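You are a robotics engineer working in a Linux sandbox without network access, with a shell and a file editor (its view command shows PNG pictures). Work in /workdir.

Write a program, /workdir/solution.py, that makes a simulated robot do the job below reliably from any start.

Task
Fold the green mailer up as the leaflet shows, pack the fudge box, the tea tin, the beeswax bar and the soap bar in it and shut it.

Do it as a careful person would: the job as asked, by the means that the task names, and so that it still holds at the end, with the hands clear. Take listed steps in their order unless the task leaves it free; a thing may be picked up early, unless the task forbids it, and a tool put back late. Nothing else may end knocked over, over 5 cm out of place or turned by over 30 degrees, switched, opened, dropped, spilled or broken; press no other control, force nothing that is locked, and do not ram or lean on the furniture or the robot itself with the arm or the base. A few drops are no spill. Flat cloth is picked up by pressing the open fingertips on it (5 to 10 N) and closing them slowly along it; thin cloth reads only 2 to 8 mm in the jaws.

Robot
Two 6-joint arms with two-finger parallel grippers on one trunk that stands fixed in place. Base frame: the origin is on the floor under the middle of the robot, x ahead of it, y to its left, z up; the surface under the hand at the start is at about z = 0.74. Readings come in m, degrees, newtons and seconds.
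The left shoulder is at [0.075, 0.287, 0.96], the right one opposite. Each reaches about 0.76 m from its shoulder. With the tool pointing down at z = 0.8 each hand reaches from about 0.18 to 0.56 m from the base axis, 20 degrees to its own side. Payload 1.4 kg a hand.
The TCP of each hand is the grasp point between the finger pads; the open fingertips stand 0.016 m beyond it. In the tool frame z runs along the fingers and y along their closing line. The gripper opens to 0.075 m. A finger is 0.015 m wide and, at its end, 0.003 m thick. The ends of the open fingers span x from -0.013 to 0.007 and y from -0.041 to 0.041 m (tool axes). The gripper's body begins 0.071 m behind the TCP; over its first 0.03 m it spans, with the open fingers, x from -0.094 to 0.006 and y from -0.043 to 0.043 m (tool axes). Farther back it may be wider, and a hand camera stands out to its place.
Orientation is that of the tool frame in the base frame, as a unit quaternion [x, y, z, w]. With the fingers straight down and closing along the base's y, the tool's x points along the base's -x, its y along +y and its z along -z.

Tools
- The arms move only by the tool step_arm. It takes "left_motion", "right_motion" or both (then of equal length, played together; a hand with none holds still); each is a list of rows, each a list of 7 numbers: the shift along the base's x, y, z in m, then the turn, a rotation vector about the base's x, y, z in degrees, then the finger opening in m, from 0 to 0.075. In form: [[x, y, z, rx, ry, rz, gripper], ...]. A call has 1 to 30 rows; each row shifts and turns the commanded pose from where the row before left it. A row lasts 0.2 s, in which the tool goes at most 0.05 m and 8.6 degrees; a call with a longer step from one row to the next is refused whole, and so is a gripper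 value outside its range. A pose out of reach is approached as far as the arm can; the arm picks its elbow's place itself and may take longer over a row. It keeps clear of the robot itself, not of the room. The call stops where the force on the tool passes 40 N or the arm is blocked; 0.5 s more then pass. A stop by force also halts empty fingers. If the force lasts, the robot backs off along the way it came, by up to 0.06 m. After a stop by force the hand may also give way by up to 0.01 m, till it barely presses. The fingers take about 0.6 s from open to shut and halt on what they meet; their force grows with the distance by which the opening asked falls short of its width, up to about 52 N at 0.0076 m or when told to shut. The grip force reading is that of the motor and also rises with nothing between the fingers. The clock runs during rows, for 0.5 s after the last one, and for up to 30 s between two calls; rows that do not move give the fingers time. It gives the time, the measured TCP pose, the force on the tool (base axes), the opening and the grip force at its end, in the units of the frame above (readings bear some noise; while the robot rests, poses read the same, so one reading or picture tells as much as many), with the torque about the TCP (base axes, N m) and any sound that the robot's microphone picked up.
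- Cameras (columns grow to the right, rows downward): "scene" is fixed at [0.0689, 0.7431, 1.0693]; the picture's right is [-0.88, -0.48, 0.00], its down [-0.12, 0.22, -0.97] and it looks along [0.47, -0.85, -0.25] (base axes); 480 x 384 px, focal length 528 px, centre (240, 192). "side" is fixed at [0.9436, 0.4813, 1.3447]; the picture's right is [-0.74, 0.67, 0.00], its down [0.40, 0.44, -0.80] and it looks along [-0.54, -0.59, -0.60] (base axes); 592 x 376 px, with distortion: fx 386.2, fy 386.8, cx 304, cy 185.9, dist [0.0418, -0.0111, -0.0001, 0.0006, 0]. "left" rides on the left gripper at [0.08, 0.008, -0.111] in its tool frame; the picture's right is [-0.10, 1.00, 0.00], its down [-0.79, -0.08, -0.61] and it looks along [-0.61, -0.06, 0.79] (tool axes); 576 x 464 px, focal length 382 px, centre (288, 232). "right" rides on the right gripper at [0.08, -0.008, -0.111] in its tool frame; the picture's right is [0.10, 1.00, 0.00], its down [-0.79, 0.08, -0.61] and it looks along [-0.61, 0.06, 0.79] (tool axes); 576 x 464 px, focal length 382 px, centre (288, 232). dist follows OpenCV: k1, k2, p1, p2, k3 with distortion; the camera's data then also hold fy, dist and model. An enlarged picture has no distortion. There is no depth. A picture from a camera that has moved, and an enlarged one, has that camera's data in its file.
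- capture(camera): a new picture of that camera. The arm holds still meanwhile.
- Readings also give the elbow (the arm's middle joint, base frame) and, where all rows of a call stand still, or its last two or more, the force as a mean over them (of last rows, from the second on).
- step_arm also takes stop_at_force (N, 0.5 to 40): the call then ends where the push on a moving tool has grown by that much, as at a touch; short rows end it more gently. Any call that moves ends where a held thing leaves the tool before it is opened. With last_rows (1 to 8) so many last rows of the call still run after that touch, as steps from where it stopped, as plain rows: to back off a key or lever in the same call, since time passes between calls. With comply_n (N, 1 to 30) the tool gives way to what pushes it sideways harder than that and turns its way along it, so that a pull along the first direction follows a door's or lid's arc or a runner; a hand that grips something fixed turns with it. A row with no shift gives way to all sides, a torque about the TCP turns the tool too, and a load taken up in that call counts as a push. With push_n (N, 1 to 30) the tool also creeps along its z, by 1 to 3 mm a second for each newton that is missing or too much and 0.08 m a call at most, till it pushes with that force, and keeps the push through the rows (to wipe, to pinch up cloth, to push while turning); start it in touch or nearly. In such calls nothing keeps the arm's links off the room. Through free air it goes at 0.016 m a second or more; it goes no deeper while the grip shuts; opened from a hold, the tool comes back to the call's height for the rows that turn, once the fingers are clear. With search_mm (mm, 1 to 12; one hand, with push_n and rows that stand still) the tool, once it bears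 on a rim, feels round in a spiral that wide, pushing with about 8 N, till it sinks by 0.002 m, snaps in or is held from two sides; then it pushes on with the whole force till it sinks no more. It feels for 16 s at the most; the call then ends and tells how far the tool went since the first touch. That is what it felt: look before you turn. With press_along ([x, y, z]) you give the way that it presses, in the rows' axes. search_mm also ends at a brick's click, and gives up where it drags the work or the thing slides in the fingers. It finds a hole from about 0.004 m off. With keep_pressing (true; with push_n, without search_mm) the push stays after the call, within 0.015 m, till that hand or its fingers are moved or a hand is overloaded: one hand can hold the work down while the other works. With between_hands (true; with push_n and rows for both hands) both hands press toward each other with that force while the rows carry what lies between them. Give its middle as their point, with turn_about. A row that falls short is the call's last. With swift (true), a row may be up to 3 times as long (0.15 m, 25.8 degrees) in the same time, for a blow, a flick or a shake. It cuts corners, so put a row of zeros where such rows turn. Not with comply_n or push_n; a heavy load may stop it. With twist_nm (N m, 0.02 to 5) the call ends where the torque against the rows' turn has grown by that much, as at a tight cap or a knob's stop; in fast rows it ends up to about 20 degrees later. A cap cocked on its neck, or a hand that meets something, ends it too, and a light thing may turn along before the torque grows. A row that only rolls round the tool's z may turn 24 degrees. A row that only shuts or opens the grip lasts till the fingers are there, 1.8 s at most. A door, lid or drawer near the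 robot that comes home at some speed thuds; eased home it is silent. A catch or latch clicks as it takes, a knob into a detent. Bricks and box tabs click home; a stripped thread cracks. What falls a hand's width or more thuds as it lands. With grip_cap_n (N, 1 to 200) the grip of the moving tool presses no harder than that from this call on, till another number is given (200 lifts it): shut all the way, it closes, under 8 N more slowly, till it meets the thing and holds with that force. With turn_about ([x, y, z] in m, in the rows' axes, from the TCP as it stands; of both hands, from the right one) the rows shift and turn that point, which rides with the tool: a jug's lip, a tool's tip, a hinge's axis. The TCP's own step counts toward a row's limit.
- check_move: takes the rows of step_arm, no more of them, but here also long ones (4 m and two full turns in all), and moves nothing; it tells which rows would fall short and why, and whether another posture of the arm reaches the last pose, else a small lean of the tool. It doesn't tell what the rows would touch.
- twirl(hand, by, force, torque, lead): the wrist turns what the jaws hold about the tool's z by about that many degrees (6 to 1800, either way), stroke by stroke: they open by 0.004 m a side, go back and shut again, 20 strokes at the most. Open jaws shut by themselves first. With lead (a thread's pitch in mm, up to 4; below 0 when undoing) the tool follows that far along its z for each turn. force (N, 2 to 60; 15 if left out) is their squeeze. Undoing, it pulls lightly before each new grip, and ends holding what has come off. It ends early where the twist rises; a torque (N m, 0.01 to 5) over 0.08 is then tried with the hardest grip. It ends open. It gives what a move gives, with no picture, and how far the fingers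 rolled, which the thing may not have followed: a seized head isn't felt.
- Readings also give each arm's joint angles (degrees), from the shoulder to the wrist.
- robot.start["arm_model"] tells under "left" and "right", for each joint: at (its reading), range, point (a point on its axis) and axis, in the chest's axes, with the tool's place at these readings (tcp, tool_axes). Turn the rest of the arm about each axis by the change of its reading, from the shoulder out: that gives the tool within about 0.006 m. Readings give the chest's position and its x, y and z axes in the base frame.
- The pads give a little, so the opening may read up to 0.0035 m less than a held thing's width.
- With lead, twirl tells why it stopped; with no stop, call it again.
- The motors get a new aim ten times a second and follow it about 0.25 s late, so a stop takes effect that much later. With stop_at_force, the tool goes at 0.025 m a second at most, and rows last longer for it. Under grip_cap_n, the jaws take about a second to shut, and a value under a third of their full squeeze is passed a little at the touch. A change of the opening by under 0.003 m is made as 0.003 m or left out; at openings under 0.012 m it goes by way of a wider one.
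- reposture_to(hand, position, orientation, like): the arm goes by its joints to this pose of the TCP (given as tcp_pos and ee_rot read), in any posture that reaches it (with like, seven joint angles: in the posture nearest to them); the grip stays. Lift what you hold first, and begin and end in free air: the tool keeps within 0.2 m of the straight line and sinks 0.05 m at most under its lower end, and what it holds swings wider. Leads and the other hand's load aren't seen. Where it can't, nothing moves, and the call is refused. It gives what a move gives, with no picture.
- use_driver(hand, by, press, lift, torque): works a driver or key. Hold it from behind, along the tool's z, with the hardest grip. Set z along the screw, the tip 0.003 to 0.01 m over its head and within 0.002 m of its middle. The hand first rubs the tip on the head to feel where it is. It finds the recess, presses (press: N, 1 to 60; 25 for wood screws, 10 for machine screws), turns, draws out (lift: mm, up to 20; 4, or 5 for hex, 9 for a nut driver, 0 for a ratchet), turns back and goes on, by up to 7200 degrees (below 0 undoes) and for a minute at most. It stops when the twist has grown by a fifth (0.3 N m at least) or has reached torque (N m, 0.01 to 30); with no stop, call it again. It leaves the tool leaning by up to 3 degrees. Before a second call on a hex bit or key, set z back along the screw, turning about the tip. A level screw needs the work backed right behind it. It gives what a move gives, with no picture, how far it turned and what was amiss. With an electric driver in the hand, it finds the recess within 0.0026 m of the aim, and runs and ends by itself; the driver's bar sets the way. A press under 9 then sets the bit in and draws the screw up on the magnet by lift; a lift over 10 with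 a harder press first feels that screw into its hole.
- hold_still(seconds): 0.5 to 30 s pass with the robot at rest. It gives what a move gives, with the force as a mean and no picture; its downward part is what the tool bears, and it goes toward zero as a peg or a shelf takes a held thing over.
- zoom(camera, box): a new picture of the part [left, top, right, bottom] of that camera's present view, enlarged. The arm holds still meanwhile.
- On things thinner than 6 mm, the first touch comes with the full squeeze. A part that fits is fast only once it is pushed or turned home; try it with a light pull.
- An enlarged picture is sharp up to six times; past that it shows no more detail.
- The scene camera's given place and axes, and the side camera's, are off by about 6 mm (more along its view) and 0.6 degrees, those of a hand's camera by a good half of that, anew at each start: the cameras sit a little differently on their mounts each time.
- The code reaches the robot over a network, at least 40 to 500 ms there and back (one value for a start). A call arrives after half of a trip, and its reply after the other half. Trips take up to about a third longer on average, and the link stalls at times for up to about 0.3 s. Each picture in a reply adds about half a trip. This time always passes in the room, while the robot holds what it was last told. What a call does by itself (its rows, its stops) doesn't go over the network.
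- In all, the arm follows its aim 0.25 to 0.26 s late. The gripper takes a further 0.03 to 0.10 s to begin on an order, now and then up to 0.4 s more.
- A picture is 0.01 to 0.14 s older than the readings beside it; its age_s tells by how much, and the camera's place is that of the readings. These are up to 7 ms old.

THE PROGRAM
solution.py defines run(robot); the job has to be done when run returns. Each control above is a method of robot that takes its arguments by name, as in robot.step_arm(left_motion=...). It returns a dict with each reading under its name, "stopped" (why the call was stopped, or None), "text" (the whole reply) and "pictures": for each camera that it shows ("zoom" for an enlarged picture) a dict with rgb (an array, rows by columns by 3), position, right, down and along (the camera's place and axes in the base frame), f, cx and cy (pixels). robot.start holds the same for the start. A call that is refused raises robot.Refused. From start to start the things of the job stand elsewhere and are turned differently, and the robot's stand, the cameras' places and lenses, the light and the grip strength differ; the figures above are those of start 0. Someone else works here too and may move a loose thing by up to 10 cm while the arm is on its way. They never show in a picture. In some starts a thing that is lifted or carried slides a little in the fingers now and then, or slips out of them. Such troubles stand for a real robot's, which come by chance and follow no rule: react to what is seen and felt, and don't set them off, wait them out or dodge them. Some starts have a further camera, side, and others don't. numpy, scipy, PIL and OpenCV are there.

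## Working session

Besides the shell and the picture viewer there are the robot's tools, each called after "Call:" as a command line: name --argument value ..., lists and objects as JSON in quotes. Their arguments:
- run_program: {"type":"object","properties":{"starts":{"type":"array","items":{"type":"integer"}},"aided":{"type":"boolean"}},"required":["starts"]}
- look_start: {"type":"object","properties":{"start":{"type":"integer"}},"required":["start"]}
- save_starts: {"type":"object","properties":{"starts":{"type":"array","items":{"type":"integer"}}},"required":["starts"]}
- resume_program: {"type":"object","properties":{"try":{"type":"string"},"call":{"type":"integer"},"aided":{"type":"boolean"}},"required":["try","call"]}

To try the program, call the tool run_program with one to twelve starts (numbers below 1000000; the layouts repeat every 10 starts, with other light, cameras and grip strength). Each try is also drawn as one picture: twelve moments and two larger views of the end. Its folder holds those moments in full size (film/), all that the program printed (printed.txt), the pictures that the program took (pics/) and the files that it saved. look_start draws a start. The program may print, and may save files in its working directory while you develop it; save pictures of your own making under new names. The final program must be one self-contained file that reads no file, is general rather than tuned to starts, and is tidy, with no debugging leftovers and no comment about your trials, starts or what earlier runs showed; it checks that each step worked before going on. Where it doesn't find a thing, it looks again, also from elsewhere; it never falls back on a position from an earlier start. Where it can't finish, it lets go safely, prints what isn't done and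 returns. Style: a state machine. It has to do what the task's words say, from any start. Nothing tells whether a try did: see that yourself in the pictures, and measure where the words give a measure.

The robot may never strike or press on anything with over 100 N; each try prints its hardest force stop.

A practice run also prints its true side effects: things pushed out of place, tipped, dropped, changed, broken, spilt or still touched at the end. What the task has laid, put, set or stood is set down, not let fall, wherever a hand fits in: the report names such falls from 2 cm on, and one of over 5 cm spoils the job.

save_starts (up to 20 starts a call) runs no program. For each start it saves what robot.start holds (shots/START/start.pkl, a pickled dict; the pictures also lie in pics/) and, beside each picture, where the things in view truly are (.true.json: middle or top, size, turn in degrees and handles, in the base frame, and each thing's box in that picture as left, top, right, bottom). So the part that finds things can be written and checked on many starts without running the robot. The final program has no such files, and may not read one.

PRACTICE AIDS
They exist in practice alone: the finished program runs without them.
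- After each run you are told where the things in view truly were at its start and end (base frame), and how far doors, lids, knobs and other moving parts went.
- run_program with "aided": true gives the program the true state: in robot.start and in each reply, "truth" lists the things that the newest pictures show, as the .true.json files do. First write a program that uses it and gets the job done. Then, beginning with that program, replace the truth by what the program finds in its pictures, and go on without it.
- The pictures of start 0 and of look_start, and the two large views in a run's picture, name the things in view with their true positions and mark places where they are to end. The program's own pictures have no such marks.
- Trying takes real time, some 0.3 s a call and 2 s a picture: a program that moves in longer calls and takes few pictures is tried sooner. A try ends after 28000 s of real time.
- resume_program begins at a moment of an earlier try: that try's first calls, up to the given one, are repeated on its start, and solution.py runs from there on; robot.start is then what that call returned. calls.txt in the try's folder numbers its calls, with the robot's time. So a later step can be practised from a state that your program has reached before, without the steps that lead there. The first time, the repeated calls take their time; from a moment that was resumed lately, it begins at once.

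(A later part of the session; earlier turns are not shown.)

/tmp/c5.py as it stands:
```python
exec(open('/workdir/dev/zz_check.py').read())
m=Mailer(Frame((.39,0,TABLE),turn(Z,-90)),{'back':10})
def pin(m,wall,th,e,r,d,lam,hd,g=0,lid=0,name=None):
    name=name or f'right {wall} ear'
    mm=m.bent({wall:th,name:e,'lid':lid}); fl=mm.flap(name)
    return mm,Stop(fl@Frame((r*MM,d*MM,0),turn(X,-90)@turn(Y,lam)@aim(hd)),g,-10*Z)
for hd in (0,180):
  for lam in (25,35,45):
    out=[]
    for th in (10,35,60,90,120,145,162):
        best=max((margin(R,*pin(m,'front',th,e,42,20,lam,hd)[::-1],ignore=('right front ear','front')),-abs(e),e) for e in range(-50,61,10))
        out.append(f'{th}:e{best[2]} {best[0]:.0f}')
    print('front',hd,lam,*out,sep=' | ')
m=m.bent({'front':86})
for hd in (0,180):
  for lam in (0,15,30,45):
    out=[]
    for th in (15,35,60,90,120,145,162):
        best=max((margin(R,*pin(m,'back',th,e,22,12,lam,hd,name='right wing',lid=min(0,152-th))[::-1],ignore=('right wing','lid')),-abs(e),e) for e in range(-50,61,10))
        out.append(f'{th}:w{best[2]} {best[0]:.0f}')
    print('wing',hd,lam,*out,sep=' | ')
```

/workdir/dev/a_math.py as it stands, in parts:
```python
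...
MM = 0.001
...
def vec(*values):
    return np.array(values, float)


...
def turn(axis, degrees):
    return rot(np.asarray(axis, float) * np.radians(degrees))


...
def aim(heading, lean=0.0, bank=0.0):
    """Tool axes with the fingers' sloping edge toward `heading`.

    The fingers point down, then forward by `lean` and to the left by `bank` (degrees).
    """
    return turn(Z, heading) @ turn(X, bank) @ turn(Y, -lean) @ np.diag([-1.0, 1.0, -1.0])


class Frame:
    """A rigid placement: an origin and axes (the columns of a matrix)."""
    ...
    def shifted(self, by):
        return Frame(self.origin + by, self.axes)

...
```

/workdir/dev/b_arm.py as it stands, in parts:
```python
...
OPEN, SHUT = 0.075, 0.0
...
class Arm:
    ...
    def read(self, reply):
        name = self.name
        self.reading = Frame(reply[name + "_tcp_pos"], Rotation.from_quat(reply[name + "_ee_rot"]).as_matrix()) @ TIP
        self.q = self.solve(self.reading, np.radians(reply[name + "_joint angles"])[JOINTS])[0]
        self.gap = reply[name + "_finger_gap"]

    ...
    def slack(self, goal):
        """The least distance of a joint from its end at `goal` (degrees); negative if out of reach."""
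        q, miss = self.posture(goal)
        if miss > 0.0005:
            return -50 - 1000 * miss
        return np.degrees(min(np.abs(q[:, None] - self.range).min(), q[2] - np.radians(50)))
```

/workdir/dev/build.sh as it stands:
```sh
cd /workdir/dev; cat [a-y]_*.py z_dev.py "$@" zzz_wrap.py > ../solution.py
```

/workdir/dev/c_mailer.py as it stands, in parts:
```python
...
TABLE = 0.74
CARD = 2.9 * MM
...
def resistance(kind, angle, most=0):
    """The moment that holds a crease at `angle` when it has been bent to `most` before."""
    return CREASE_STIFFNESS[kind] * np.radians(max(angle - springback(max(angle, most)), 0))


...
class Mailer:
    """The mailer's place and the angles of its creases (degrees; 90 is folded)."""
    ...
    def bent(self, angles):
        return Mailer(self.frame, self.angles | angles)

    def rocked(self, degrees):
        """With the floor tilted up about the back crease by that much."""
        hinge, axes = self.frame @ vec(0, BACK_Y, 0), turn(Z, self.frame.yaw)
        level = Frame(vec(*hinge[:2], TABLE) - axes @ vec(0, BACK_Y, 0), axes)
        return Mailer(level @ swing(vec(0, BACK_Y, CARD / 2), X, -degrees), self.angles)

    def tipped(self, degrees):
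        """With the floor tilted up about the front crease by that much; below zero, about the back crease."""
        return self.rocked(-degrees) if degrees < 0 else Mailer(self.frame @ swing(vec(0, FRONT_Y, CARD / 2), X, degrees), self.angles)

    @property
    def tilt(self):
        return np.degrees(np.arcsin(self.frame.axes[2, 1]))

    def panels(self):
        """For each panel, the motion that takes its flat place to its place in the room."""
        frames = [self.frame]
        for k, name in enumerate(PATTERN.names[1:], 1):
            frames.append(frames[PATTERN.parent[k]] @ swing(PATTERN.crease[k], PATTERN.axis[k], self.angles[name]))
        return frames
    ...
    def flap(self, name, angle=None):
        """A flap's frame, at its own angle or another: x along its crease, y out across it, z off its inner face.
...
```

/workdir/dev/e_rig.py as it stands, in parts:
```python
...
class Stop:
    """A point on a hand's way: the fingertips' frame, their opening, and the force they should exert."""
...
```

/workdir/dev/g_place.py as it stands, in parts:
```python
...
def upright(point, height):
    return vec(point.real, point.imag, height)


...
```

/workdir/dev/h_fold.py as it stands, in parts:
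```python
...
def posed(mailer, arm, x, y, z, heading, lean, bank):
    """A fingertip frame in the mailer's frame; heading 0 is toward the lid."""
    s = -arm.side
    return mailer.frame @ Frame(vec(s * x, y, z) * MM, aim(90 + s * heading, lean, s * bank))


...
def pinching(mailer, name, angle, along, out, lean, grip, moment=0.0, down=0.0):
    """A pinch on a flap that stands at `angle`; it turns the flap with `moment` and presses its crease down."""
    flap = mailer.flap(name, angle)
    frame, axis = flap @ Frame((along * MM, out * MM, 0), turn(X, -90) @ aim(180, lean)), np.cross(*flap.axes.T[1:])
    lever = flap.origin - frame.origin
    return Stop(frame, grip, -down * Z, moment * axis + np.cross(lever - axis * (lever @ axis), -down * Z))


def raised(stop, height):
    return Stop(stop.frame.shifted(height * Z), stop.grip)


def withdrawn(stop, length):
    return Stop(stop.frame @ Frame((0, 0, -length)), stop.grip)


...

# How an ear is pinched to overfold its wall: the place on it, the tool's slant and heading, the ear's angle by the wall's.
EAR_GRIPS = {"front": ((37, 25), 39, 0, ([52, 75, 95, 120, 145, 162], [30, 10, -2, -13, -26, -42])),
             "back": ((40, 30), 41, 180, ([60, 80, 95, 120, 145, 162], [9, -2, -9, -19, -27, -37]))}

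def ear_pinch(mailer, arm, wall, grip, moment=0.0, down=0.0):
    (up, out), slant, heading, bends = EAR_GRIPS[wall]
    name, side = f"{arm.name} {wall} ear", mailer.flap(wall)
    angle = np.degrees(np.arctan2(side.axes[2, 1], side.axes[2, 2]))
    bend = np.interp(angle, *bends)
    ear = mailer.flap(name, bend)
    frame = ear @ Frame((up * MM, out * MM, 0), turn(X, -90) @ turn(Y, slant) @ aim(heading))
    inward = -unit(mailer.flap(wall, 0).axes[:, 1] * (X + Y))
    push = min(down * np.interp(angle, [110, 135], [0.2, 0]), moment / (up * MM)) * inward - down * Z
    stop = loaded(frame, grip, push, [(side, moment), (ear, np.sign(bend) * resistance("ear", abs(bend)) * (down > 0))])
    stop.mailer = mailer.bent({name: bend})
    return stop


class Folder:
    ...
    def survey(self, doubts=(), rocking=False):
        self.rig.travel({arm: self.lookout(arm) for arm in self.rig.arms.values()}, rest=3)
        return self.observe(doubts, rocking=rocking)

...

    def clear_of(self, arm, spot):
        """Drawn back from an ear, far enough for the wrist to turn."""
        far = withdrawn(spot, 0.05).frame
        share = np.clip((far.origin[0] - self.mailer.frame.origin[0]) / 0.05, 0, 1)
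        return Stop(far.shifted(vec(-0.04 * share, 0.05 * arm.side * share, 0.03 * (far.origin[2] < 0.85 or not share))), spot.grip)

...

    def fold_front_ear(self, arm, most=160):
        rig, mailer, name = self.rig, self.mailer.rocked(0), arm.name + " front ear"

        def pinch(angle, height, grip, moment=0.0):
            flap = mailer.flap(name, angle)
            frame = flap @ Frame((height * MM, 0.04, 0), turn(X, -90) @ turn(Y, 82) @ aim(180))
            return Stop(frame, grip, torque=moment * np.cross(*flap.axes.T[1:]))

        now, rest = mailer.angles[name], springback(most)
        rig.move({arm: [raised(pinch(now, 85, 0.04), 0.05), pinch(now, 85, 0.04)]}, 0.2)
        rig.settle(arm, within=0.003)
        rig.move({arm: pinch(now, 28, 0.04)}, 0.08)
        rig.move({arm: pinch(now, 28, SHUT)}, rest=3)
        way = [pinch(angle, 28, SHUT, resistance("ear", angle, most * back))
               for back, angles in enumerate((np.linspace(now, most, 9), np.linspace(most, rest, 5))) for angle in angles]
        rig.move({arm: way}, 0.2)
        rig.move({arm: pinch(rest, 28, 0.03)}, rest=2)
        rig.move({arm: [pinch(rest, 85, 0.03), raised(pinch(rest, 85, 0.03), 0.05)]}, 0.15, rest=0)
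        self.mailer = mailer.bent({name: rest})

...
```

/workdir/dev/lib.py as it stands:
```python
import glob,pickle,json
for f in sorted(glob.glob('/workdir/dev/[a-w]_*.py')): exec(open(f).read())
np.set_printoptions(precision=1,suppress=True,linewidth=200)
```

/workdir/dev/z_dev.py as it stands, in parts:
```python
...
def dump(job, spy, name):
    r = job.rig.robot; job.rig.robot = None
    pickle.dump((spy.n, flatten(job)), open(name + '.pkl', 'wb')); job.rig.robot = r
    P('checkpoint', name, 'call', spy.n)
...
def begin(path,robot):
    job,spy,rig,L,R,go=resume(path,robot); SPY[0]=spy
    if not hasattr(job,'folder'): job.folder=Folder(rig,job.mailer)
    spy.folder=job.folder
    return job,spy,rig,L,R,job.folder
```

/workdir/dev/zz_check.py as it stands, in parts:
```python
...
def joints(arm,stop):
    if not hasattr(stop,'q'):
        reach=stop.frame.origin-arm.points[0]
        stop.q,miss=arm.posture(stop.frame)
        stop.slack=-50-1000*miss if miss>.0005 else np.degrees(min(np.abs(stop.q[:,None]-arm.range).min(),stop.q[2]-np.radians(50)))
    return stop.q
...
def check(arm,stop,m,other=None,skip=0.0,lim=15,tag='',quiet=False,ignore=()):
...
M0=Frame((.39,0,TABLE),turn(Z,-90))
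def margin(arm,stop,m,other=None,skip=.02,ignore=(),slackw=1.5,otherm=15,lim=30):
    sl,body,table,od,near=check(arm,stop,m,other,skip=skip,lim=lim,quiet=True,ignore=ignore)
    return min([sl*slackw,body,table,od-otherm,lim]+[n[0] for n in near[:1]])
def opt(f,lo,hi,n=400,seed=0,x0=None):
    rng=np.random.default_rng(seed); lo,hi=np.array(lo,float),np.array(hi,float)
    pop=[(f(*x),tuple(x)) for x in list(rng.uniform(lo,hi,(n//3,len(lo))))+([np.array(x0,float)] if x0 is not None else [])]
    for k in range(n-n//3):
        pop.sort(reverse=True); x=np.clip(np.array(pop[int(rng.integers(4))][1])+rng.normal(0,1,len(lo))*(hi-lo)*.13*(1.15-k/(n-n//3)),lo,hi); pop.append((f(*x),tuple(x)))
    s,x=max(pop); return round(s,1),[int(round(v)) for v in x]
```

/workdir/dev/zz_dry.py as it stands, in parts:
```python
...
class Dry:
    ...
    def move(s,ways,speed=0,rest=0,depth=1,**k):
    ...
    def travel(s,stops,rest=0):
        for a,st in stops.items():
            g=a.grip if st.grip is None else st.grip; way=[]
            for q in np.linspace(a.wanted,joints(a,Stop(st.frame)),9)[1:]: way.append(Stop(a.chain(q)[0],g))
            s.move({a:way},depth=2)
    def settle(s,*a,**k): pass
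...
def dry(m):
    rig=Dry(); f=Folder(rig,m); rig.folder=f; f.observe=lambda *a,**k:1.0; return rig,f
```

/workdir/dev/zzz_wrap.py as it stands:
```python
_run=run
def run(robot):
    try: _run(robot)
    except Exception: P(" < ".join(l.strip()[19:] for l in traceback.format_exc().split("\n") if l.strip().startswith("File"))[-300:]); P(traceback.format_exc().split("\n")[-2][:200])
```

```bash
cd /workdir/dev; cat > /tmp/c9.py <<'EOF'
exec(open('/tmp/c5.py').read().split('for hd in')[0])
import sys
def path(x0,lam,r,d,es,ths):
    m=Mailer(Frame((x0*MM,0,TABLE),turn(Z,-90)),{'front':86})
    return [pin(m,'back',th,e,r,d,lam,0,lid=min(0,152-th)) for th,e in zip(ths,es)]
def score(ths,ign,x0,lam,r,d,*es):
    return min(margin(R,st,mm,ignore=('right back ear','back')+ign,skip=.012) for mm,st in path(x0,lam,r,d,es,ths))-0.02*np.abs(np.diff(es,2)).sum()
ths=(23,50,70,92,120,152); ign=('right wing',) if sys.argv[1]=='1' else ()
s,x=opt(lambda *a:score(ths,ign,*a),[370,15,30,20,40,20,0,-10,-30,-45],[420,50,42,42,85,75,60,3,0,0],n=700,x0=[390,33,40,40,70,55,35,0,-10,-20])
print(s,x)
for (mm,st),th in zip(path(*x[:4],x[4:],ths),ths):
    check(R,st,mm,ignore=('right back ear','back'),tag=th,skip=.012,lim=25); print('     ',np.degrees(st.q).round())
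EOF
python3 /tmp/c9.py 0 > /tmp/o0 & python3 /tmp/c9.py 1 > /tmp/o1; wait; cat /tmp/o0 /tmp/o1
```

```text
6.5 [370, 31, 42, 41, 69, 66, 28, -9, -14, -15]
23         slack     6 body  210 table   96 other   99 
      [16. 61. 56. 68. 70.  5.]
50         slack    59 body  110 table  108 other   99 
      [ 19.  30. 109.  19.  76.   6.]
70         slack    41 body  145 table   32 other   99  9:right wing/finger
      [  6.  32. 119.   4.  43. -35.]
92         slack    17 body  205 table    9 other   99  7:right wing/finger
      [   3.   46.   96.   46.   32. -101.]
120        slack    10 body  133 table   20 other   99  9:right wing/finger
      [   4.   31.  125.    9.   35. -108.]
152        slack     8 body   48 table   18 other   99  9:right wing/finger 12:right front ear/rail 15:right inner/rail
      [   6.   38.  153.  -56.   38. -110.]
6.4 [370, 31, 42, 35, 64, 70, 41, -6, -11, -17]
23         slack     5 body  213 table   85 other   99 
      [14. 62. 55. 67. 66.  1.]
50         slack    57 body  110 table  109 other   99 
      [ 20.  31. 107.  20.  80.   9.]
70         slack    45 body  105 table   44 other   99  11:right wing/finger
      [ 12.  26. 128.  -9.  56. -18.]
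92         slack    24 body  199 table    9 other   99  3:right wing/finger
      [  4.  43. 102.  37.  31. -94.]
120        slack    17 body  127 table   14 other   99  4:right wing/rail
      [   5.   30.  130.   -0.   34. -101.]
152        slack     7 body   54 table   20 other   99  3:right wing/finger 8:right front ear/rail 17:right inner/rail
      [   8.   37.  153.  -53.   40. -111.]
```

```bash
cd /workdir/dev; python3 - <<'EOF'
s=open('h_fold.py').read()
s=s.replace('''"back": ((40, 30), 41, 180, ([60, 80, 95, 120, 145, 162], [9, -2, -9, -19, -27, -37]))}''','''"back": ((41, 39), 31, ([25, 50, 70, 92, 120, 152], [69, 62, 30, -7, -14, -17]))}''').replace('(37, 25), 39, 0, (','(37, 25), 39, (').replace('slant, heading, bends','slant, bends').replace('turn(Y, slant) @ aim(heading)','turn(Y, slant) @ aim(0)').replace("the tool's slant and heading,","the tool's slant,")
a=s.index('    def clear_of('); b=s.index('    def fold_front_ear(')
s=s[:a]+'''    def take_front_ears(self):
        rig, mailer, spots = self.rig, self.mailer, {}
        for arm in rig.arms.values():
            frame, ear = ear_pinch(mailer, arm, "front", OPEN).frame, mailer.flap(arm.name + " front ear")
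            spots[arm] = Stop(frame.shifted(ear.axes[:, 2] * (ear.axes[:, 2] @ (ear.origin - frame.origin))), 0.05)
        rig.travel({arm: raised(withdrawn(spot, 0.05), 0.03) for arm, spot in spots.items()})
        rig.move({arm: withdrawn(spot, 0.045) for arm, spot in spots.items()}, 0.2, rest=2)
        rig.settle(*spots, within=0.003)
        rig.move(spots, 0.08)
        rig.move({arm: ear_pinch(mailer, arm, "front", SHUT) for arm in spots}, 0.05, rest=4)

    def take_back_ears(self):
        """Squeeze the two ears by their edges so that they bend up, then pinch them."""
        rig, mailer, arms, gap = self.rig, self.mailer, self.rig.arms.values(), 0.06

        def scoop(arm, bend, off=0.0, force=0.0):
            name, pinch = arm.name + " back ear", ear_pinch(mailer, arm, "back", gap)
            inward, ear = pinch.mailer.flap(name).axes[:, 2], mailer.flap(name, bend)
            edge = ear @ vec(0.044, 0.061 + off, -CARD / 2)
            stop = Stop(Frame(edge + gap / 2 * inward, pinch.frame.axes) @ Frame((0, 0, 0.01)), gap, -force * mailer.flap(name, 0).axes[:, 1])
            stop.mailer = mailer.bent({name: bend})
            return stop

        rig.travel({arm: raised(scoop(arm, 0, 0.008), 0.08) for arm in arms})
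        rig.move({arm: raised(scoop(arm, 0, 0.008), 0.03) for arm in arms}, 0.15, rest=2)
        rig.settle(*arms, within=0.002)
        rig.move({arm: [scoop(arm, 0, 0.008), scoop(arm, 0, 0, 1), scoop(arm, 0, 0, 3)] for arm in arms}, 0.06)
        for bends in ((10, 20, 30), (40, 50, 60)):
            rig.move({arm: [scoop(arm, bend, 0, 3) for bend in bends] for arm in arms}, 0.08)
        rig.move({arm: ear_pinch(mailer, arm, "back", 0.016) for arm in arms}, 0.04, rest=3)
        rig.move({arm: ear_pinch(mailer, arm, "back", SHUT) for arm in arms}, 0.05, rest=4)

    def overfold(self, wall, start, most=156):
        """With both ears pinched: fold a wall nearly flat, so that it springs back to upright."""
        rig, mailer, arms = self.rig, self.mailer.rocked(0), self.rig.arms.values()
        before, rest = mailer.angles[wall] / 0.565 + 8, 88

        def pinch(arm, angle, before, rock=0, firm=1.0):
            down = 0 if rock else np.interp(angle, [23, 60, 90, 120, 162], [2, 5, 10, 14, 15]) * firm
            state = mailer.rocked(rock).bent({wall: angle})
            return ear_pinch(state, arm, wall, SHUT, resistance(wall, angle, before) / 2, down)

        for way in (*start, [(0, 105), (0, 120)], [(0, 135), (0, 145)], [(0, most)]):
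            rig.move({arm: [pinch(arm, angle, before, rock) for rock, angle in way] for arm in arms}, 0.1, rest=2)
        rig.move({arm: [pinch(arm, angle, 164) for angle in (148, 135, 120, 105)] + [pinch(arm, rest, 164, firm=0.3)] for arm in arms}, 0.1, rest=2)
        self.mailer = mailer.bent({wall: rest})
        self.drop_ears()

    def drop_ears(self):
        spots = {arm: Stop(arm.goal, 0.03) for arm in self.rig.arms.values()}
        self.rig.move(spots, 0.05, rest=3)
        self.rig.move({arm: [withdrawn(spot, 0.045), raised(withdrawn(spot, 0.05), 0.04)] for arm, spot in spots.items()}, 0.1, rest=0)

    def raise_front(self):
        self.take_front_ears()
        self.overfold("front", [[(max(-self.mailer.tilt, 0) / 2, 75), (0, 82), (0, 92)]])

    def raise_back(self):
        self.take_back_ears()
        self.overfold("back", [[(0, 35), (0, 50)], [(0, 60), (0, 70)], [(0, 81), (0, 92)]])

'''+s[b:]
open('h_fold.py','w').write(s)
s=open('c_mailer.py').read()
a=s.index('    def tipped('); b=s.index('    @property\n    def tilt')
open('c_mailer.py','w').write(s[:a]+s[b:])
EOF
cat > e6.py <<'EOF'
def test(f,ck=lambda n:0):
    rig=f.rig; L,R=rig.left,rig.right
    f.drop_ears()
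    f.survey(('front','back'),rocking=True); ck('g')
    f.raise_back()
    f.survey(('front','back','lid','left front ear','right front ear','left back ear','right back ear')); ck('b')
def run(robot):
    job,spy,rig,L,R,f=begin('051*/g',robot); test(f,lambda n:dump(job,spy,n))
EOF
cat > /tmp/c2.py <<'EOF'
exec(open('/workdir/dev/zz_dry.py').read()); exec(open('/workdir/dev/e6.py').read())
rig,f=dry(Mailer(M0,{'front':88,'back':23})); f.raise_back(); f.survey()
EOF
sh /workdir/dry; sh build.sh e6.py
```

```text
take_back_ears:171 l slack -35@7
take_back_ears:171 r slack -34@7
take_back_ears:172 l slack -21@0
take_back_ears:172 r slack -21@0
take_back_ears:174 l slack -13@1 [0]7:left back ear/finger [1]0:left back ear/finger,9:left wing/rail [2]0:left back ear/finger,9:left wing/rail
take_back_ears:174 r slack -13@1 [0]7:right back ear/finger [1]0:right back ear/finger,9:right wing/rail [2]0:right back ear/finger,9:right wing/rail
take_back_ears:176 l slack -11@0 [0]0:left back ear/finger [1]0:left back ear/finger [2]1:left back ear/finger
take_back_ears:176 r slack -12@0 [0]0:right back ear/finger [1]0:right back ear/finger [2]1:right back ear/finger
take_back_ears:176 l slack -6@0 [0]1:left back ear/finger [1]1:left back ear/finger [2]1:left back ear/finger
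take_back_ears:176 r slack -6@0 [0]1:right back ear/finger [1]1:right back ear/finger [2]1:right back ear/finger
take_back_ears:177 l slack -8@0 [0]7:left back ear/finger
take_back_ears:177 r slack -8@0 [0]7:right back ear/finger
take_back_ears:178 l slack -8@0 
take_back_ears:178 r slack -8@0 
overfold:191 l slack 11@0  
overfold:191 r slack 11@0  
overfold:191 l  ,7:left wing/finger
overfold:191 r  ,7:right wing/finger
overfold:191 l table 8@1 ,8:left wing/rail ,5:left wing/finger
overfold:191 r table 8@1 ,8:right wing/rail ,5:right wing/finger
overfold:191 l slack 10@1 table 9@0 ,7:left wing/finger ,7:left wing/finger
overfold:191 r slack 10@1 table 9@0 ,7:right wing/finger ,7:right wing/finger
overfold:191 l slack 7@1 ,7:left wing/finger ,7:left wing/finger
overfold:191 r slack 7@1 ,7:right wing/finger ,7:right wing/finger
overfold:191 l slack 5@0 table 16@0 ,4:left front ear/finger,7:left wing/finger
overfold:191 r slack 5@0 table 16@0 ,4:right front ear/finger,7:right wing/finger
overfold:192 l slack 6@0 table 7@4 ,7:left wing/finger ,7:left wing/finger ,7:left wing/finger ,7:left wing/finger ,1:left wing/finger
overfold:192 r slack 6@0 table 7@4 ,7:right wing/finger ,7:right wing/finger ,7:right wing/finger ,7:right wing/finger ,1:right wing/finger
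drop_ears:198 l table 7@0 [0]7:left wing/rail
drop_ears:198 r table 7@0 [0]7:right wing/rail
drop_ears:199 l table 19@0
drop_ears:199 r table 19@0
```

```bash
cd /workdir/dev; python3 - <<'EOF'
s=open('h_fold.py').read()
s=s.replace('''rig.travel({arm: raised(scoop(arm, 0, 0.008), 0.08) for arm in arms})
        rig.move({arm: raised(scoop(arm, 0, 0.008), 0.03) for arm in arms}, 0.15, rest=2)''','''rig.travel({arm: Stop(scoop(arm, 0, 0.02).frame.shifted(vec(-0.04, 0, 0.05)), gap) for arm in arms})
        rig.move({arm: raised(scoop(arm, 0, 0.01), 0.012) for arm in arms}, 0.1, rest=2)''')
open('h_fold.py','w').write(s)
EOF
sh /workdir/dry | head -4; sh build.sh e6.py
```

```text
take_back_ears:171 l slack 13@7
take_back_ears:171 r slack 13@7
take_back_ears:172 l slack -12@0
take_back_ears:172 r slack -13@0
```

Call:
resume_program --try "051_start0" --call 153 --aided true

```text
start 0: the program ran to its end; ended at 345 s after 19 calls; force stops 0; side effects: gift mailer right back ear is still touched; gift mailer left back ear is still touched; picture: runs/052_start0/film.png
truly, at the start (base frame, m): green mailer middle [0.453, 0.0, 0.741], turned -147.0 degrees; fudge box middle [0.4, 0.282, 0.749], turned -10.0 degrees; green mailer inside top [0.455, -0.003, 0.743], turned -147.0 degrees; tea tin middle [0.587, 0.245, 0.749], turned 179.0 degrees; beeswax bar middle [0.386, -0.454, 0.748], turned -100.0 degrees; soap bar middle [0.293, -0.324, 0.749], turned 179.0 degrees; green mailer right back ear middle [0.393, -0.154, 0.741], turned to 0.0 degrees (shut 90.0, open 0.0); green mailer right lid wing middle [0.459, -0.23, 0.741], turned to 0.0 degrees (shut 90.0, open 0.0); green mailer right inner wall middle [0.278, -0.114, 0.741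], turned to 0.0 degrees (shut 90.0, open 0.0); green mailer right wall top middle [0.306, -0.095, 0.741], turned to 0.0 degrees (shut 90.0, open 0.0); green mailer right front ear middle [0.287, 0.007, 0.741], turned to -0.0 degrees (shut 90.0, open 0.0); green mailer right outer wall middle [0.335, -0.076, 0.741], turned to 0.0 degrees (shut 90.0, open 0.0); green mailer front wall middle [0.399, 0.082, 0.741], turned to 0.0 degrees (shut 90.0, open 0.0); green mailer back wall middle [0.506, -0.082, 0.741], turned to -0.0 degrees (shut 90.0, open 0.0); green mailer lid middle [0.559, -0.162, 0.741], turned to 0.0 degrees (shut 90.0, open 0.0); green mailer tuck flap middle [0.61, -0.24, 0.741], turned to -0.0 degrees (shut 90.0, open 0.0)
truly, at the end (base frame, m): green mailer middle [0.382, -0.026, 0.742], turned -93.0 degrees; fudge box middle [0.4, 0.282, 0.749], turned -10.0 degrees; green mailer inside top [0.386, -0.026, 0.743], turned -93.0 degrees; tea tin middle [0.587, 0.245, 0.749], turned 179.0 degrees; beeswax bar middle [0.386, -0.454, 0.748], turned -100.0 degrees; soap bar middle [0.289, -0.339, 0.749], turned 159.0 degrees; green mailer left back ear middle [0.456, 0.106, 0.772], turned to -2.9 degrees (shut 90.0, open 0.0); green mailer right back ear middle [0.448, -0.163, 0.772], turned to -10.0 degrees (shut 90.0, open 0.0); green mailer left wall top middle [0.39, 0.149, 0.742], turned to 0.1 degrees (shut 90.0, open 0.0); green mailer left outer wall middle [0.388, 0.114, 0.742], turned to 0.8 degrees (shut 90.0, open 0.0); green mailer right lid wing middle [0.444, -0.149, 0.871], turned to 0.0 degrees (shut 90.0, open 0.0); green mailer left inner wall middle [0.391, 0.183, 0.743], turned to 0.0 degrees (shut 90.0, open 0.0); green mailer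 right wall top middle [0.374, -0.2, 0.742], turned to 0.0 degrees (shut 90.0, open 0.0); green mailer left lid wing middle [0.455, 0.092, 0.871], turned to 0.1 degrees (shut 90.0, open 0.0); green mailer right outer wall middle [0.376, -0.166, 0.742], turned to 0.8 degrees (shut 90.0, open 0.0); green mailer right inner wall middle [0.373, -0.235, 0.743], turned to 0.0 degrees (shut 90.0, open 0.0)
truly, parts that move: green mailer right back ear turns from 90 (shut) to 0 (open) degrees: 0 at the start, -10 to 66 on the way, -10 at the end; green mailer right lid wing turns from 90 (shut) to 0 (open) degrees: 0 at the start, 0 to 0 on the way, 0 at the end; green mailer right inner wall turns from 90 (shut) to 0 (open) degrees: 0 at the start, 0 to 0 on the way, 0 at the end; green mailer right wall top turns from 90 (shut) to 0 (open) degrees: 0 at the start, 0 to 0 on the way, 0 at the end; green mailer right front ear turns from 90 (shut) to 0 (open) degrees: -0 at the start, -43.7 to 2.5 on the way, -7.2 at the end; green mailer right outer wall turns from 90 (shut) to 0 (open) degrees: 0 at the start, 0 to 0.8 on the way, 0.8 at the end; green mailer front wall turns from 90 (shut) to 0 (open) degrees: 0 at the start, 0 to 135.1 on the way, 88.4 at the end; green mailer back wall turns from 90 (shut) to 0 (open) degrees: -0 at the start, -0 to 22.6 on the way, 22.2 at the end
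```

```bash
/workdir/log | cut -c1-260
```

```text
/workdir/runs/052_start0
[154] l at [-132.4  -64.4   38.3] miss [-2.   2.6 -0. ] r1 g30.0 ; r at [130.1 -68.8  40.1] miss [-0.2 -1.8  1.7] r1 g30.0 [386, -34, 742] -89.0  Lfront ear=-8 Rfront ear=-7 front=88
[155] l at [-170.4  -64.5  111.3] miss [-1.3  2.   1.4] r1 g30.0 ; r at [168.8 -67.2 111.8] miss [-0.3 -0.6  1.9] r1 g30.0 [386, -34, 742] -89.0  Rfront ear=-7 Lfront ear=-8
[156] travel lr [386, -34, 742] -89.0  Rfront ear=-7 Lfront ear=-8 front=88
see [388.6 -29.4 741. ] -89.3 tilt 0.5 sh 0.57 front=88(88) back=22 Lfront ear=0(-8) Rfront ear=-0(-7) 0.8s
checkpoint g call 158
[159] travel lr [386, -34, 742] -89.0  
[160] l at [-147.5  101.2   29.1] miss [-2.3 -0.9 -0.4] r0 g60.1 ; r at [147.9 105.1  32.5] miss [2.6 3.1 3.1] r1 g60.1 [386, -34, 742] -89.0  
[165] l at [-136.4  103.6   16.8] miss [-1.2  1.5 -0.7] r0 g60.3 P [ 3.5  1.1 -0.6] ; r at [134.8 104.5  19.1] miss [-0.5  2.5  1.7] r1 g60.3 P [-2.7 -0.4 -0. ] [385, -33, 742] -90.0 1 
[166] l at [-128.6   88.9   44.9] miss [-0.9 -1.8 -1.1] r1 g60.3 P [2.9 0.5 0.3] ; r at [128.2  88.6  45.3] miss [ 0.4 -2.  -0.6] r1 g60.3 P [-2.5 -0.2  0.2] [381, -33, 743] -90.0 2 Rback ear=28 Lback ear=29
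[167] l at [-97.2  82.9  70. ] miss [8.7 0.7 2.8] r1 g60.1 P [ 1.7  0.3 -0.3] ; r at [98.8 76.8 65.5] miss [-7.2 -5.3 -1.6] r2 g60.1 P [-1.1  0.4  1.2] [384, -26, 742] -91.0  Rback ear=60 Lback ear=75 back=22
[168] l at [-120.2   90.4   50.9] miss [-0.9 -0.7 -0. ] r0 g15.5 ; r at [120.6  90.2  55.3] miss [ 1.3 -0.7  4.5] r1 g15.8 [384, -19, 750] -92.0 7 Lback ear=74 Rback ear=52 back=23
[169] l at [-121.2   91.    48.5] miss [-1.9 -0.1 -2.4] r1 g2.1 ; r at [119.5  90.7  56.8] miss [ 0.2 -0.3  6. ] r1 g2.3 [383, -26, 749] -93.0 6 Lback ear=70 Rback ear=66 back=22
[170] l at [-127.2   67.    54.1] miss [-3.6  0.7 -0.8] r1 g2.1 P [ 0.6 -0.5 -4.4] ; r at [121.7  63.3  65.9] miss [-1.9 -3.1 10.9] r2 g2.1 P [-1.5  1.1 -9.6] [382, -26, 742] -92.0  Lback ear=65 Rback ear=59
[171] l at [-144.    63.5   45.4] miss [-5.   1.5 -1.1] r4 g2.1 P [ 0.6 -0.5 -8.4] ; r at [139.2  59.5  57.7] miss [ 0.1 -2.6 11.1] r3 g2.3 P [ -2.1   0.7 -12.5] [382, -26, 741] -93.0  Lback ear=34 Rback ear=25
[172] l at [-150.5   72.6   38.2] miss [-6.5  2.9 -4.3] r2 g2.1 P [  1.2  -1.2 -10.9] ; r at [142.7  62.3  54.6] miss [-1.4 -7.4 12.1] r3 g1.9 P [ -1.1  -0.6 -14.3] [382, -26, 742] -93.0  Lback ear=-3 Rback ear=-10
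 line 1444, in run <  line 1441, in run <  line 1438, in test <  line 1157, in raise_back <  line 1141, in overfold <  line 1411, in _logged <  line 694, in move
<run_path>.Trouble: the right hand cannot reach [ 0.4 -0.2  0.8]
```

```bash
cd /workdir/dev; cat > /tmp/c9.py <<'EOF'
exec(open('/workdir/dev/zz_check.py').read())
import sys
m=Mailer(Frame((.39,0,TABLE),turn(Z,-90)))
def H(u,v,hd,lean,bank): return Stop(posed(m,L,u,v,3,hd,lean,bank)@Frame((-.006*np.sign(lean),0,0)),0,-20*Z)
def S(a,fr,lean=33):
    mm=m.rocked(a).bent({'back':a,'front':fr}); return mm,pinching(mm,'front',fr,65,30,lean,0)
if sys.argv[1]=='0':
  for lean in (33,42):
   for a in (80,90,100,110):
    print(lean,a,*[f'{fr}:{R.slack(S(a,fr,lean)[1].frame):.0f}' for fr in (-20,-10,0,10,20,30)])
else:
  W=[S(45,45),S(75,20),S(98,0)]
  def sc(*x):
    h=H(*x); return min(min(margin(L,h,mm,st,ignore=('back',),skip=.03,lim=40) for mm,st in W),40)
  s,x=opt(sc,[0,112,30,0,-45],[95,120,180,55,45],n=450,x0=[50,116,90,30,-25]); print(s,x)
  for mm,st in W: check(L,H(*x),mm,st,ignore=('back',),skip=.03,lim=35)
  print(np.degrees(joints(L,H(*x))))
EOF
python3 /tmp/c9.py 0 > /tmp/o0 & python3 /tmp/c9.py 1 > /tmp/o1; wait; cat /tmp/o0 /tmp/o1
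```

```text
33 80 -20:50 -10:58 0:50 10:36 20:18 30:-5
33 90 -20:56 -10:44 0:27 10:7 20:-90 30:-151
33 100 -20:37 -10:19 0:-7 10:-122 20:-146 30:-175
33 110 -20:10 -10:-71 0:-109 10:-138 20:-170 30:-199
42 80 -20:45 -10:56 0:54 10:42 20:27 30:8
42 90 -20:54 -10:49 0:34 10:17 20:-8 30:-143
42 100 -20:43 -10:26 0:6 10:-84 20:-137 30:-164
42 110 -20:18 -10:-8 0:-100 10:-127 20:-158 30:-188
-1 [95, 120, 45, 27, 35]
           slack     8 body  208 table   28 other  190 railend/railend 13:left inner/cam 17:left back ear/finger 21:left wing/finger 28:lid/finger 30:left top/cam
           slack     8 body  208 table   28 other  171 railend/railend -1:left inner/cam 13:left top/cam 17:left back ear/finger 19:left outer/cam 21:left wing/finger 28:lid/finger
           slack     8 body  208 table   28 other  147 railend/fing -1:left inner/stalk 11:left outer/rail 15:floor/rail 17:left back ear/finger 20:left top/cam 21:left wing/finger 28:left front ear/rail 28:lid/finger
[ 11.6  67.6  57.7  47.   47.4 -21.7]
```

```bash
cd /workdir/dev; cat > /tmp/c10.py <<'EOF'
exec(open('/tmp/c9.py').read().split("if sys.argv")[0])
W=[S(45,45),S(75,15),S(95,-8)]
for x in ((50,118,90,30,20),(50,118,90,30,-20),(80,118,90,35,20),(80,118,75,35,20),(80,118,60,25,25),(90,118,90,50,15),(50,118,-90,-20,-20),(80,118,-90,-10,-20)):
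    print(x,np.degrees(joints(L,H(*x))).round())
    for mm,st in W[1:]: check(L,H(*x),mm,st,ignore=('back','lid','left wing','left back ear'),skip=.03,lim=25)
EOF
python3 /tmp/c10.py | cut -c1-200
```

```text
(50, 118, 90, 30, 20) [ 22.  77.  34.  75.  55. -65.]
           slack   -71 body  190 table   39 other   86 railend/fing
           slack   -71 body  190 table   39 other   76 railend/fing 18:floor/rail 25:left outer/rail
(50, 118, 90, 30, -20) [ 28.  45. 100.   3.  72. -63.]
           slack    50 body  173 table   39 other   80 railend/fing -17:left front ear/wrist -16:front/wrist -1:floor/rail 4:left outer/rail 16:left inner/cam 17:left top/cam
           slack    50 body  173 table   39 other   73 railend/fing -19:front/wrist -15:left front ear/wrist -1:floor/finger -1:left inner/cam -1:left outer/stalk -1:left top/cam
(80, 118, 90, 35, 20) [ 17.  96.   2.  88.  51. -69.]
           slack   -56 body  166 table   27 other  131 railend/fing -3:left front ear/fore3 23:left inner/fore3 23:left outer/fore3
           slack   -56 body  166 table   27 other  118 railend/fing 17:left outer/rail 19:floor/rail 20:left front ear/fore2
(80, 118, 75, 35, 20) [ 16.  68.  53.  55.  51. -51.]
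           slack     3 body  206 table   27 other  126 railend/fing 12:left inner/cam
           slack     3 body  206 table   27 other  108 railend/fing -1:left inner/cam 6:left outer/rail 9:floor/rail 20:left top/cam
(80, 118, 60, 25, 25) [ 17.  73.  43.  61.  55. -36.]
           slack    -7 body  201 table   42 other  133 railend/fing 1:left inner/cam 19:left top/cam 23:left outer/cam
           slack    -7 body  201 table   42 other  108 railend/fing -1:left inner/cam 1:left top/cam 7:left outer/cam 11:floor/rail
(90, 118, 90, 50, 15) [ 12.  68.  57.  55.  38. -71.]
           slack     7 body  207 table   -9 other  155 railend/fing
           slack     7 body  207 table   -9 other  145 railend/fing 8:left outer/rail 12:left top/rail 13:left inner/rail 16:floor/rail 21:front/rail 22:left front ear/rail
(50, 118, -90, -20, -20) [ 17. 100.   2.  88.  65. 108.]
           slack   -54 body  158 table   22 other  127 cam/fing -4:left front ear/fore3 8:left inner/fore3 10:left outer/fore3 11:left top/fore3
           slack   -54 body  158 table   22 other   94 cam/fing 0:left front ear/fore2 11:left outer/rail 16:floor/rail 16:left top/rail 20:left inner/rail
(80, 118, -90, -10, -20) [ 17.  78.  34.  79.  75. 106.]
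           slack   -83 body  196 table   40 other  112 cam/fing
           slack   -83 body  196 table   40 other   79 cam/fing 16:left inner/rail 16:left top/rail 17:left outer/rail 20:floor/rail
```

```bash
cd /workdir/dev; cat > /tmp/c9.py <<'EOF'
exec(open('/tmp/c5.py').read().split('for hd in')[0])
import sys
m=Mailer(Frame((.395,0,TABLE),turn(Z,-90)),{'front':88})
if sys.argv[1]=='0':
  for lam in (10,20,30,40):
    r,d=42-14*np.sin(np.radians(lam)),61-14*np.cos(np.radians(lam))
    for th in (23,50,70,93):
        print(lam,th,*[f"{e}:{margin(R,*pin(m,'back',th,e,r,d,lam,0)[::-1],ignore=('right back ear','back'),skip=.012,lim=40):.0f}" for e in (10,20,30,40,50,60,70,80,90)])
else:
  for lam in (35,41,47):
    for th in (40,50,60):
        print(lam,th,*[f"{e}:{margin(R,*pin(m,'back',th,e,40,30,lam,180)[::-1],ignore=('right back ear','back'),skip=.012,lim=40):.0f}" for e in (-20,-10,0,10,20,30)])
EOF
python3 /tmp/c9.py 0 > /tmp/o0 & python3 /tmp/c9.py 1 > /tmp/o1; wait; cat /tmp/o0 /tmp/o1
```

```text
10 23 10:-136 20:14 30:35 40:40 50:40 60:40 70:40 80:40 90:40
10 50 10:-30 20:-10 30:9 40:27 50:38 60:31 70:30 80:30 90:31
10 70 10:-40 20:-30 30:-20 40:-10 50:-2 60:6 70:11 80:15 90:18
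10 93 10:-49 20:-50 30:-95 40:-216 50:-331 60:-407 70:-401 80:-321 90:-211
20 23 10:-203 20:-95 30:6 40:23 50:31 60:34 70:32 80:25 90:12
20 50 10:-12 20:9 30:30 40:40 50:40 60:40 70:40 80:40 90:40
20 70 10:-19 20:-8 30:3 40:13 50:21 60:26 70:25 80:27 90:29
20 93 10:-27 20:-29 30:-30 40:-32 50:-98 60:-147 70:-144 80:-92 90:-34
30 23 10:-259 20:-184 30:-103 40:-23 50:-6 60:-1 70:-3 80:-13 90:-77
30 50 10:1 20:17 30:19 40:25 50:32 60:39 70:40 80:40 90:40
30 70 10:3 20:15 30:19 40:25 50:32 60:39 70:37 80:37 90:37
30 93 10:-4 20:-5 30:-7 40:-8 50:-9 60:-10 70:-11 80:-11 90:-11
40 23 10:-295 20:-227 30:-201 40:-176 50:-160 60:-151 70:-150 80:-153 90:-161
40 50 10:-106 20:3 30:1 40:8 50:15 60:21 70:29 80:35 90:40
40 70 10:1 20:3 30:1 40:8 50:15 60:21 70:29 80:35 90:40
40 93 10:1 20:3 30:1 40:8 50:15 60:11 70:10 80:11 90:14
35 40 -20:-359 -10:-295 0:-215 10:-14 20:-101 30:-183
35 50 -20:-312 -10:-242 0:-138 10:-11 20:-101 30:-185
35 60 -20:-264 -10:-221 0:-20 10:-7 20:-102 30:-186
41 40 -20:-346 -10:-294 0:-224 10:-139 20:-89 30:-167
41 50 -20:-299 -10:-241 0:-192 10:-1 20:-90 30:-170
41 60 -20:-250 -10:-178 0:-10 10:4 20:-91 30:-171
47 40 -20:-337 -10:-295 0:-245 10:-256 20:-81 30:-155
47 50 -20:-289 -10:-243 0:-174 10:5 20:-83 30:-159
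47 60 -20:-240 -10:-174 0:0 10:9 20:-85 30:-161
```

```bash
cd /workdir; ls; ls dev; wc -l dev/*.py; cat dev/build.sh; cat log; cat dry
```

```text
dev
dry
log
mont.py
pics
runs
shots
solution.py
start0
a_math.py
b_arm.py
build.sh
c_mailer.py
cand.pkl
d_vision.py
e2.py
e4.py
e5.py
e6.py
e7.py
e_rig.py
f_calib.py
g_place.py
h_fold.py
lib.py
log.txt
old
x_tmp.py
z_dev.py
zz_check.py
zz_dry.py
zzz_wrap.py
   98 dev/a_math.py
  170 dev/b_arm.py
  163 dev/c_mailer.py
  180 dev/d_vision.py
   30 dev/e2.py
   29 dev/e4.py
   14 dev/e5.py
    8 dev/e6.py
   12 dev/e7.py
  157 dev/e_rig.py
   86 dev/f_calib.py
   96 dev/g_place.py
  296 dev/h_fold.py
    3 dev/lib.py
  107 dev/x_tmp.py
   80 dev/z_dev.py
   77 dev/zz_check.py
   30 dev/zz_dry.py
    4 dev/zzz_wrap.py
 1640 total
cd /workdir/dev; cat [a-y]_*.py z_dev.py "$@" zzz_wrap.py > ../solution.py
#!/bin/sh
d=$(ls -d /workdir/runs/* | tail -1); echo $d; cat $d/log.txt
python3 /tmp/c2.py | sed 's/\[[0-9]*\]-1:\(left\|right\) \(front\|back\) ear\/finger//g' | awk 'NF>2' | cut -c1-260
```

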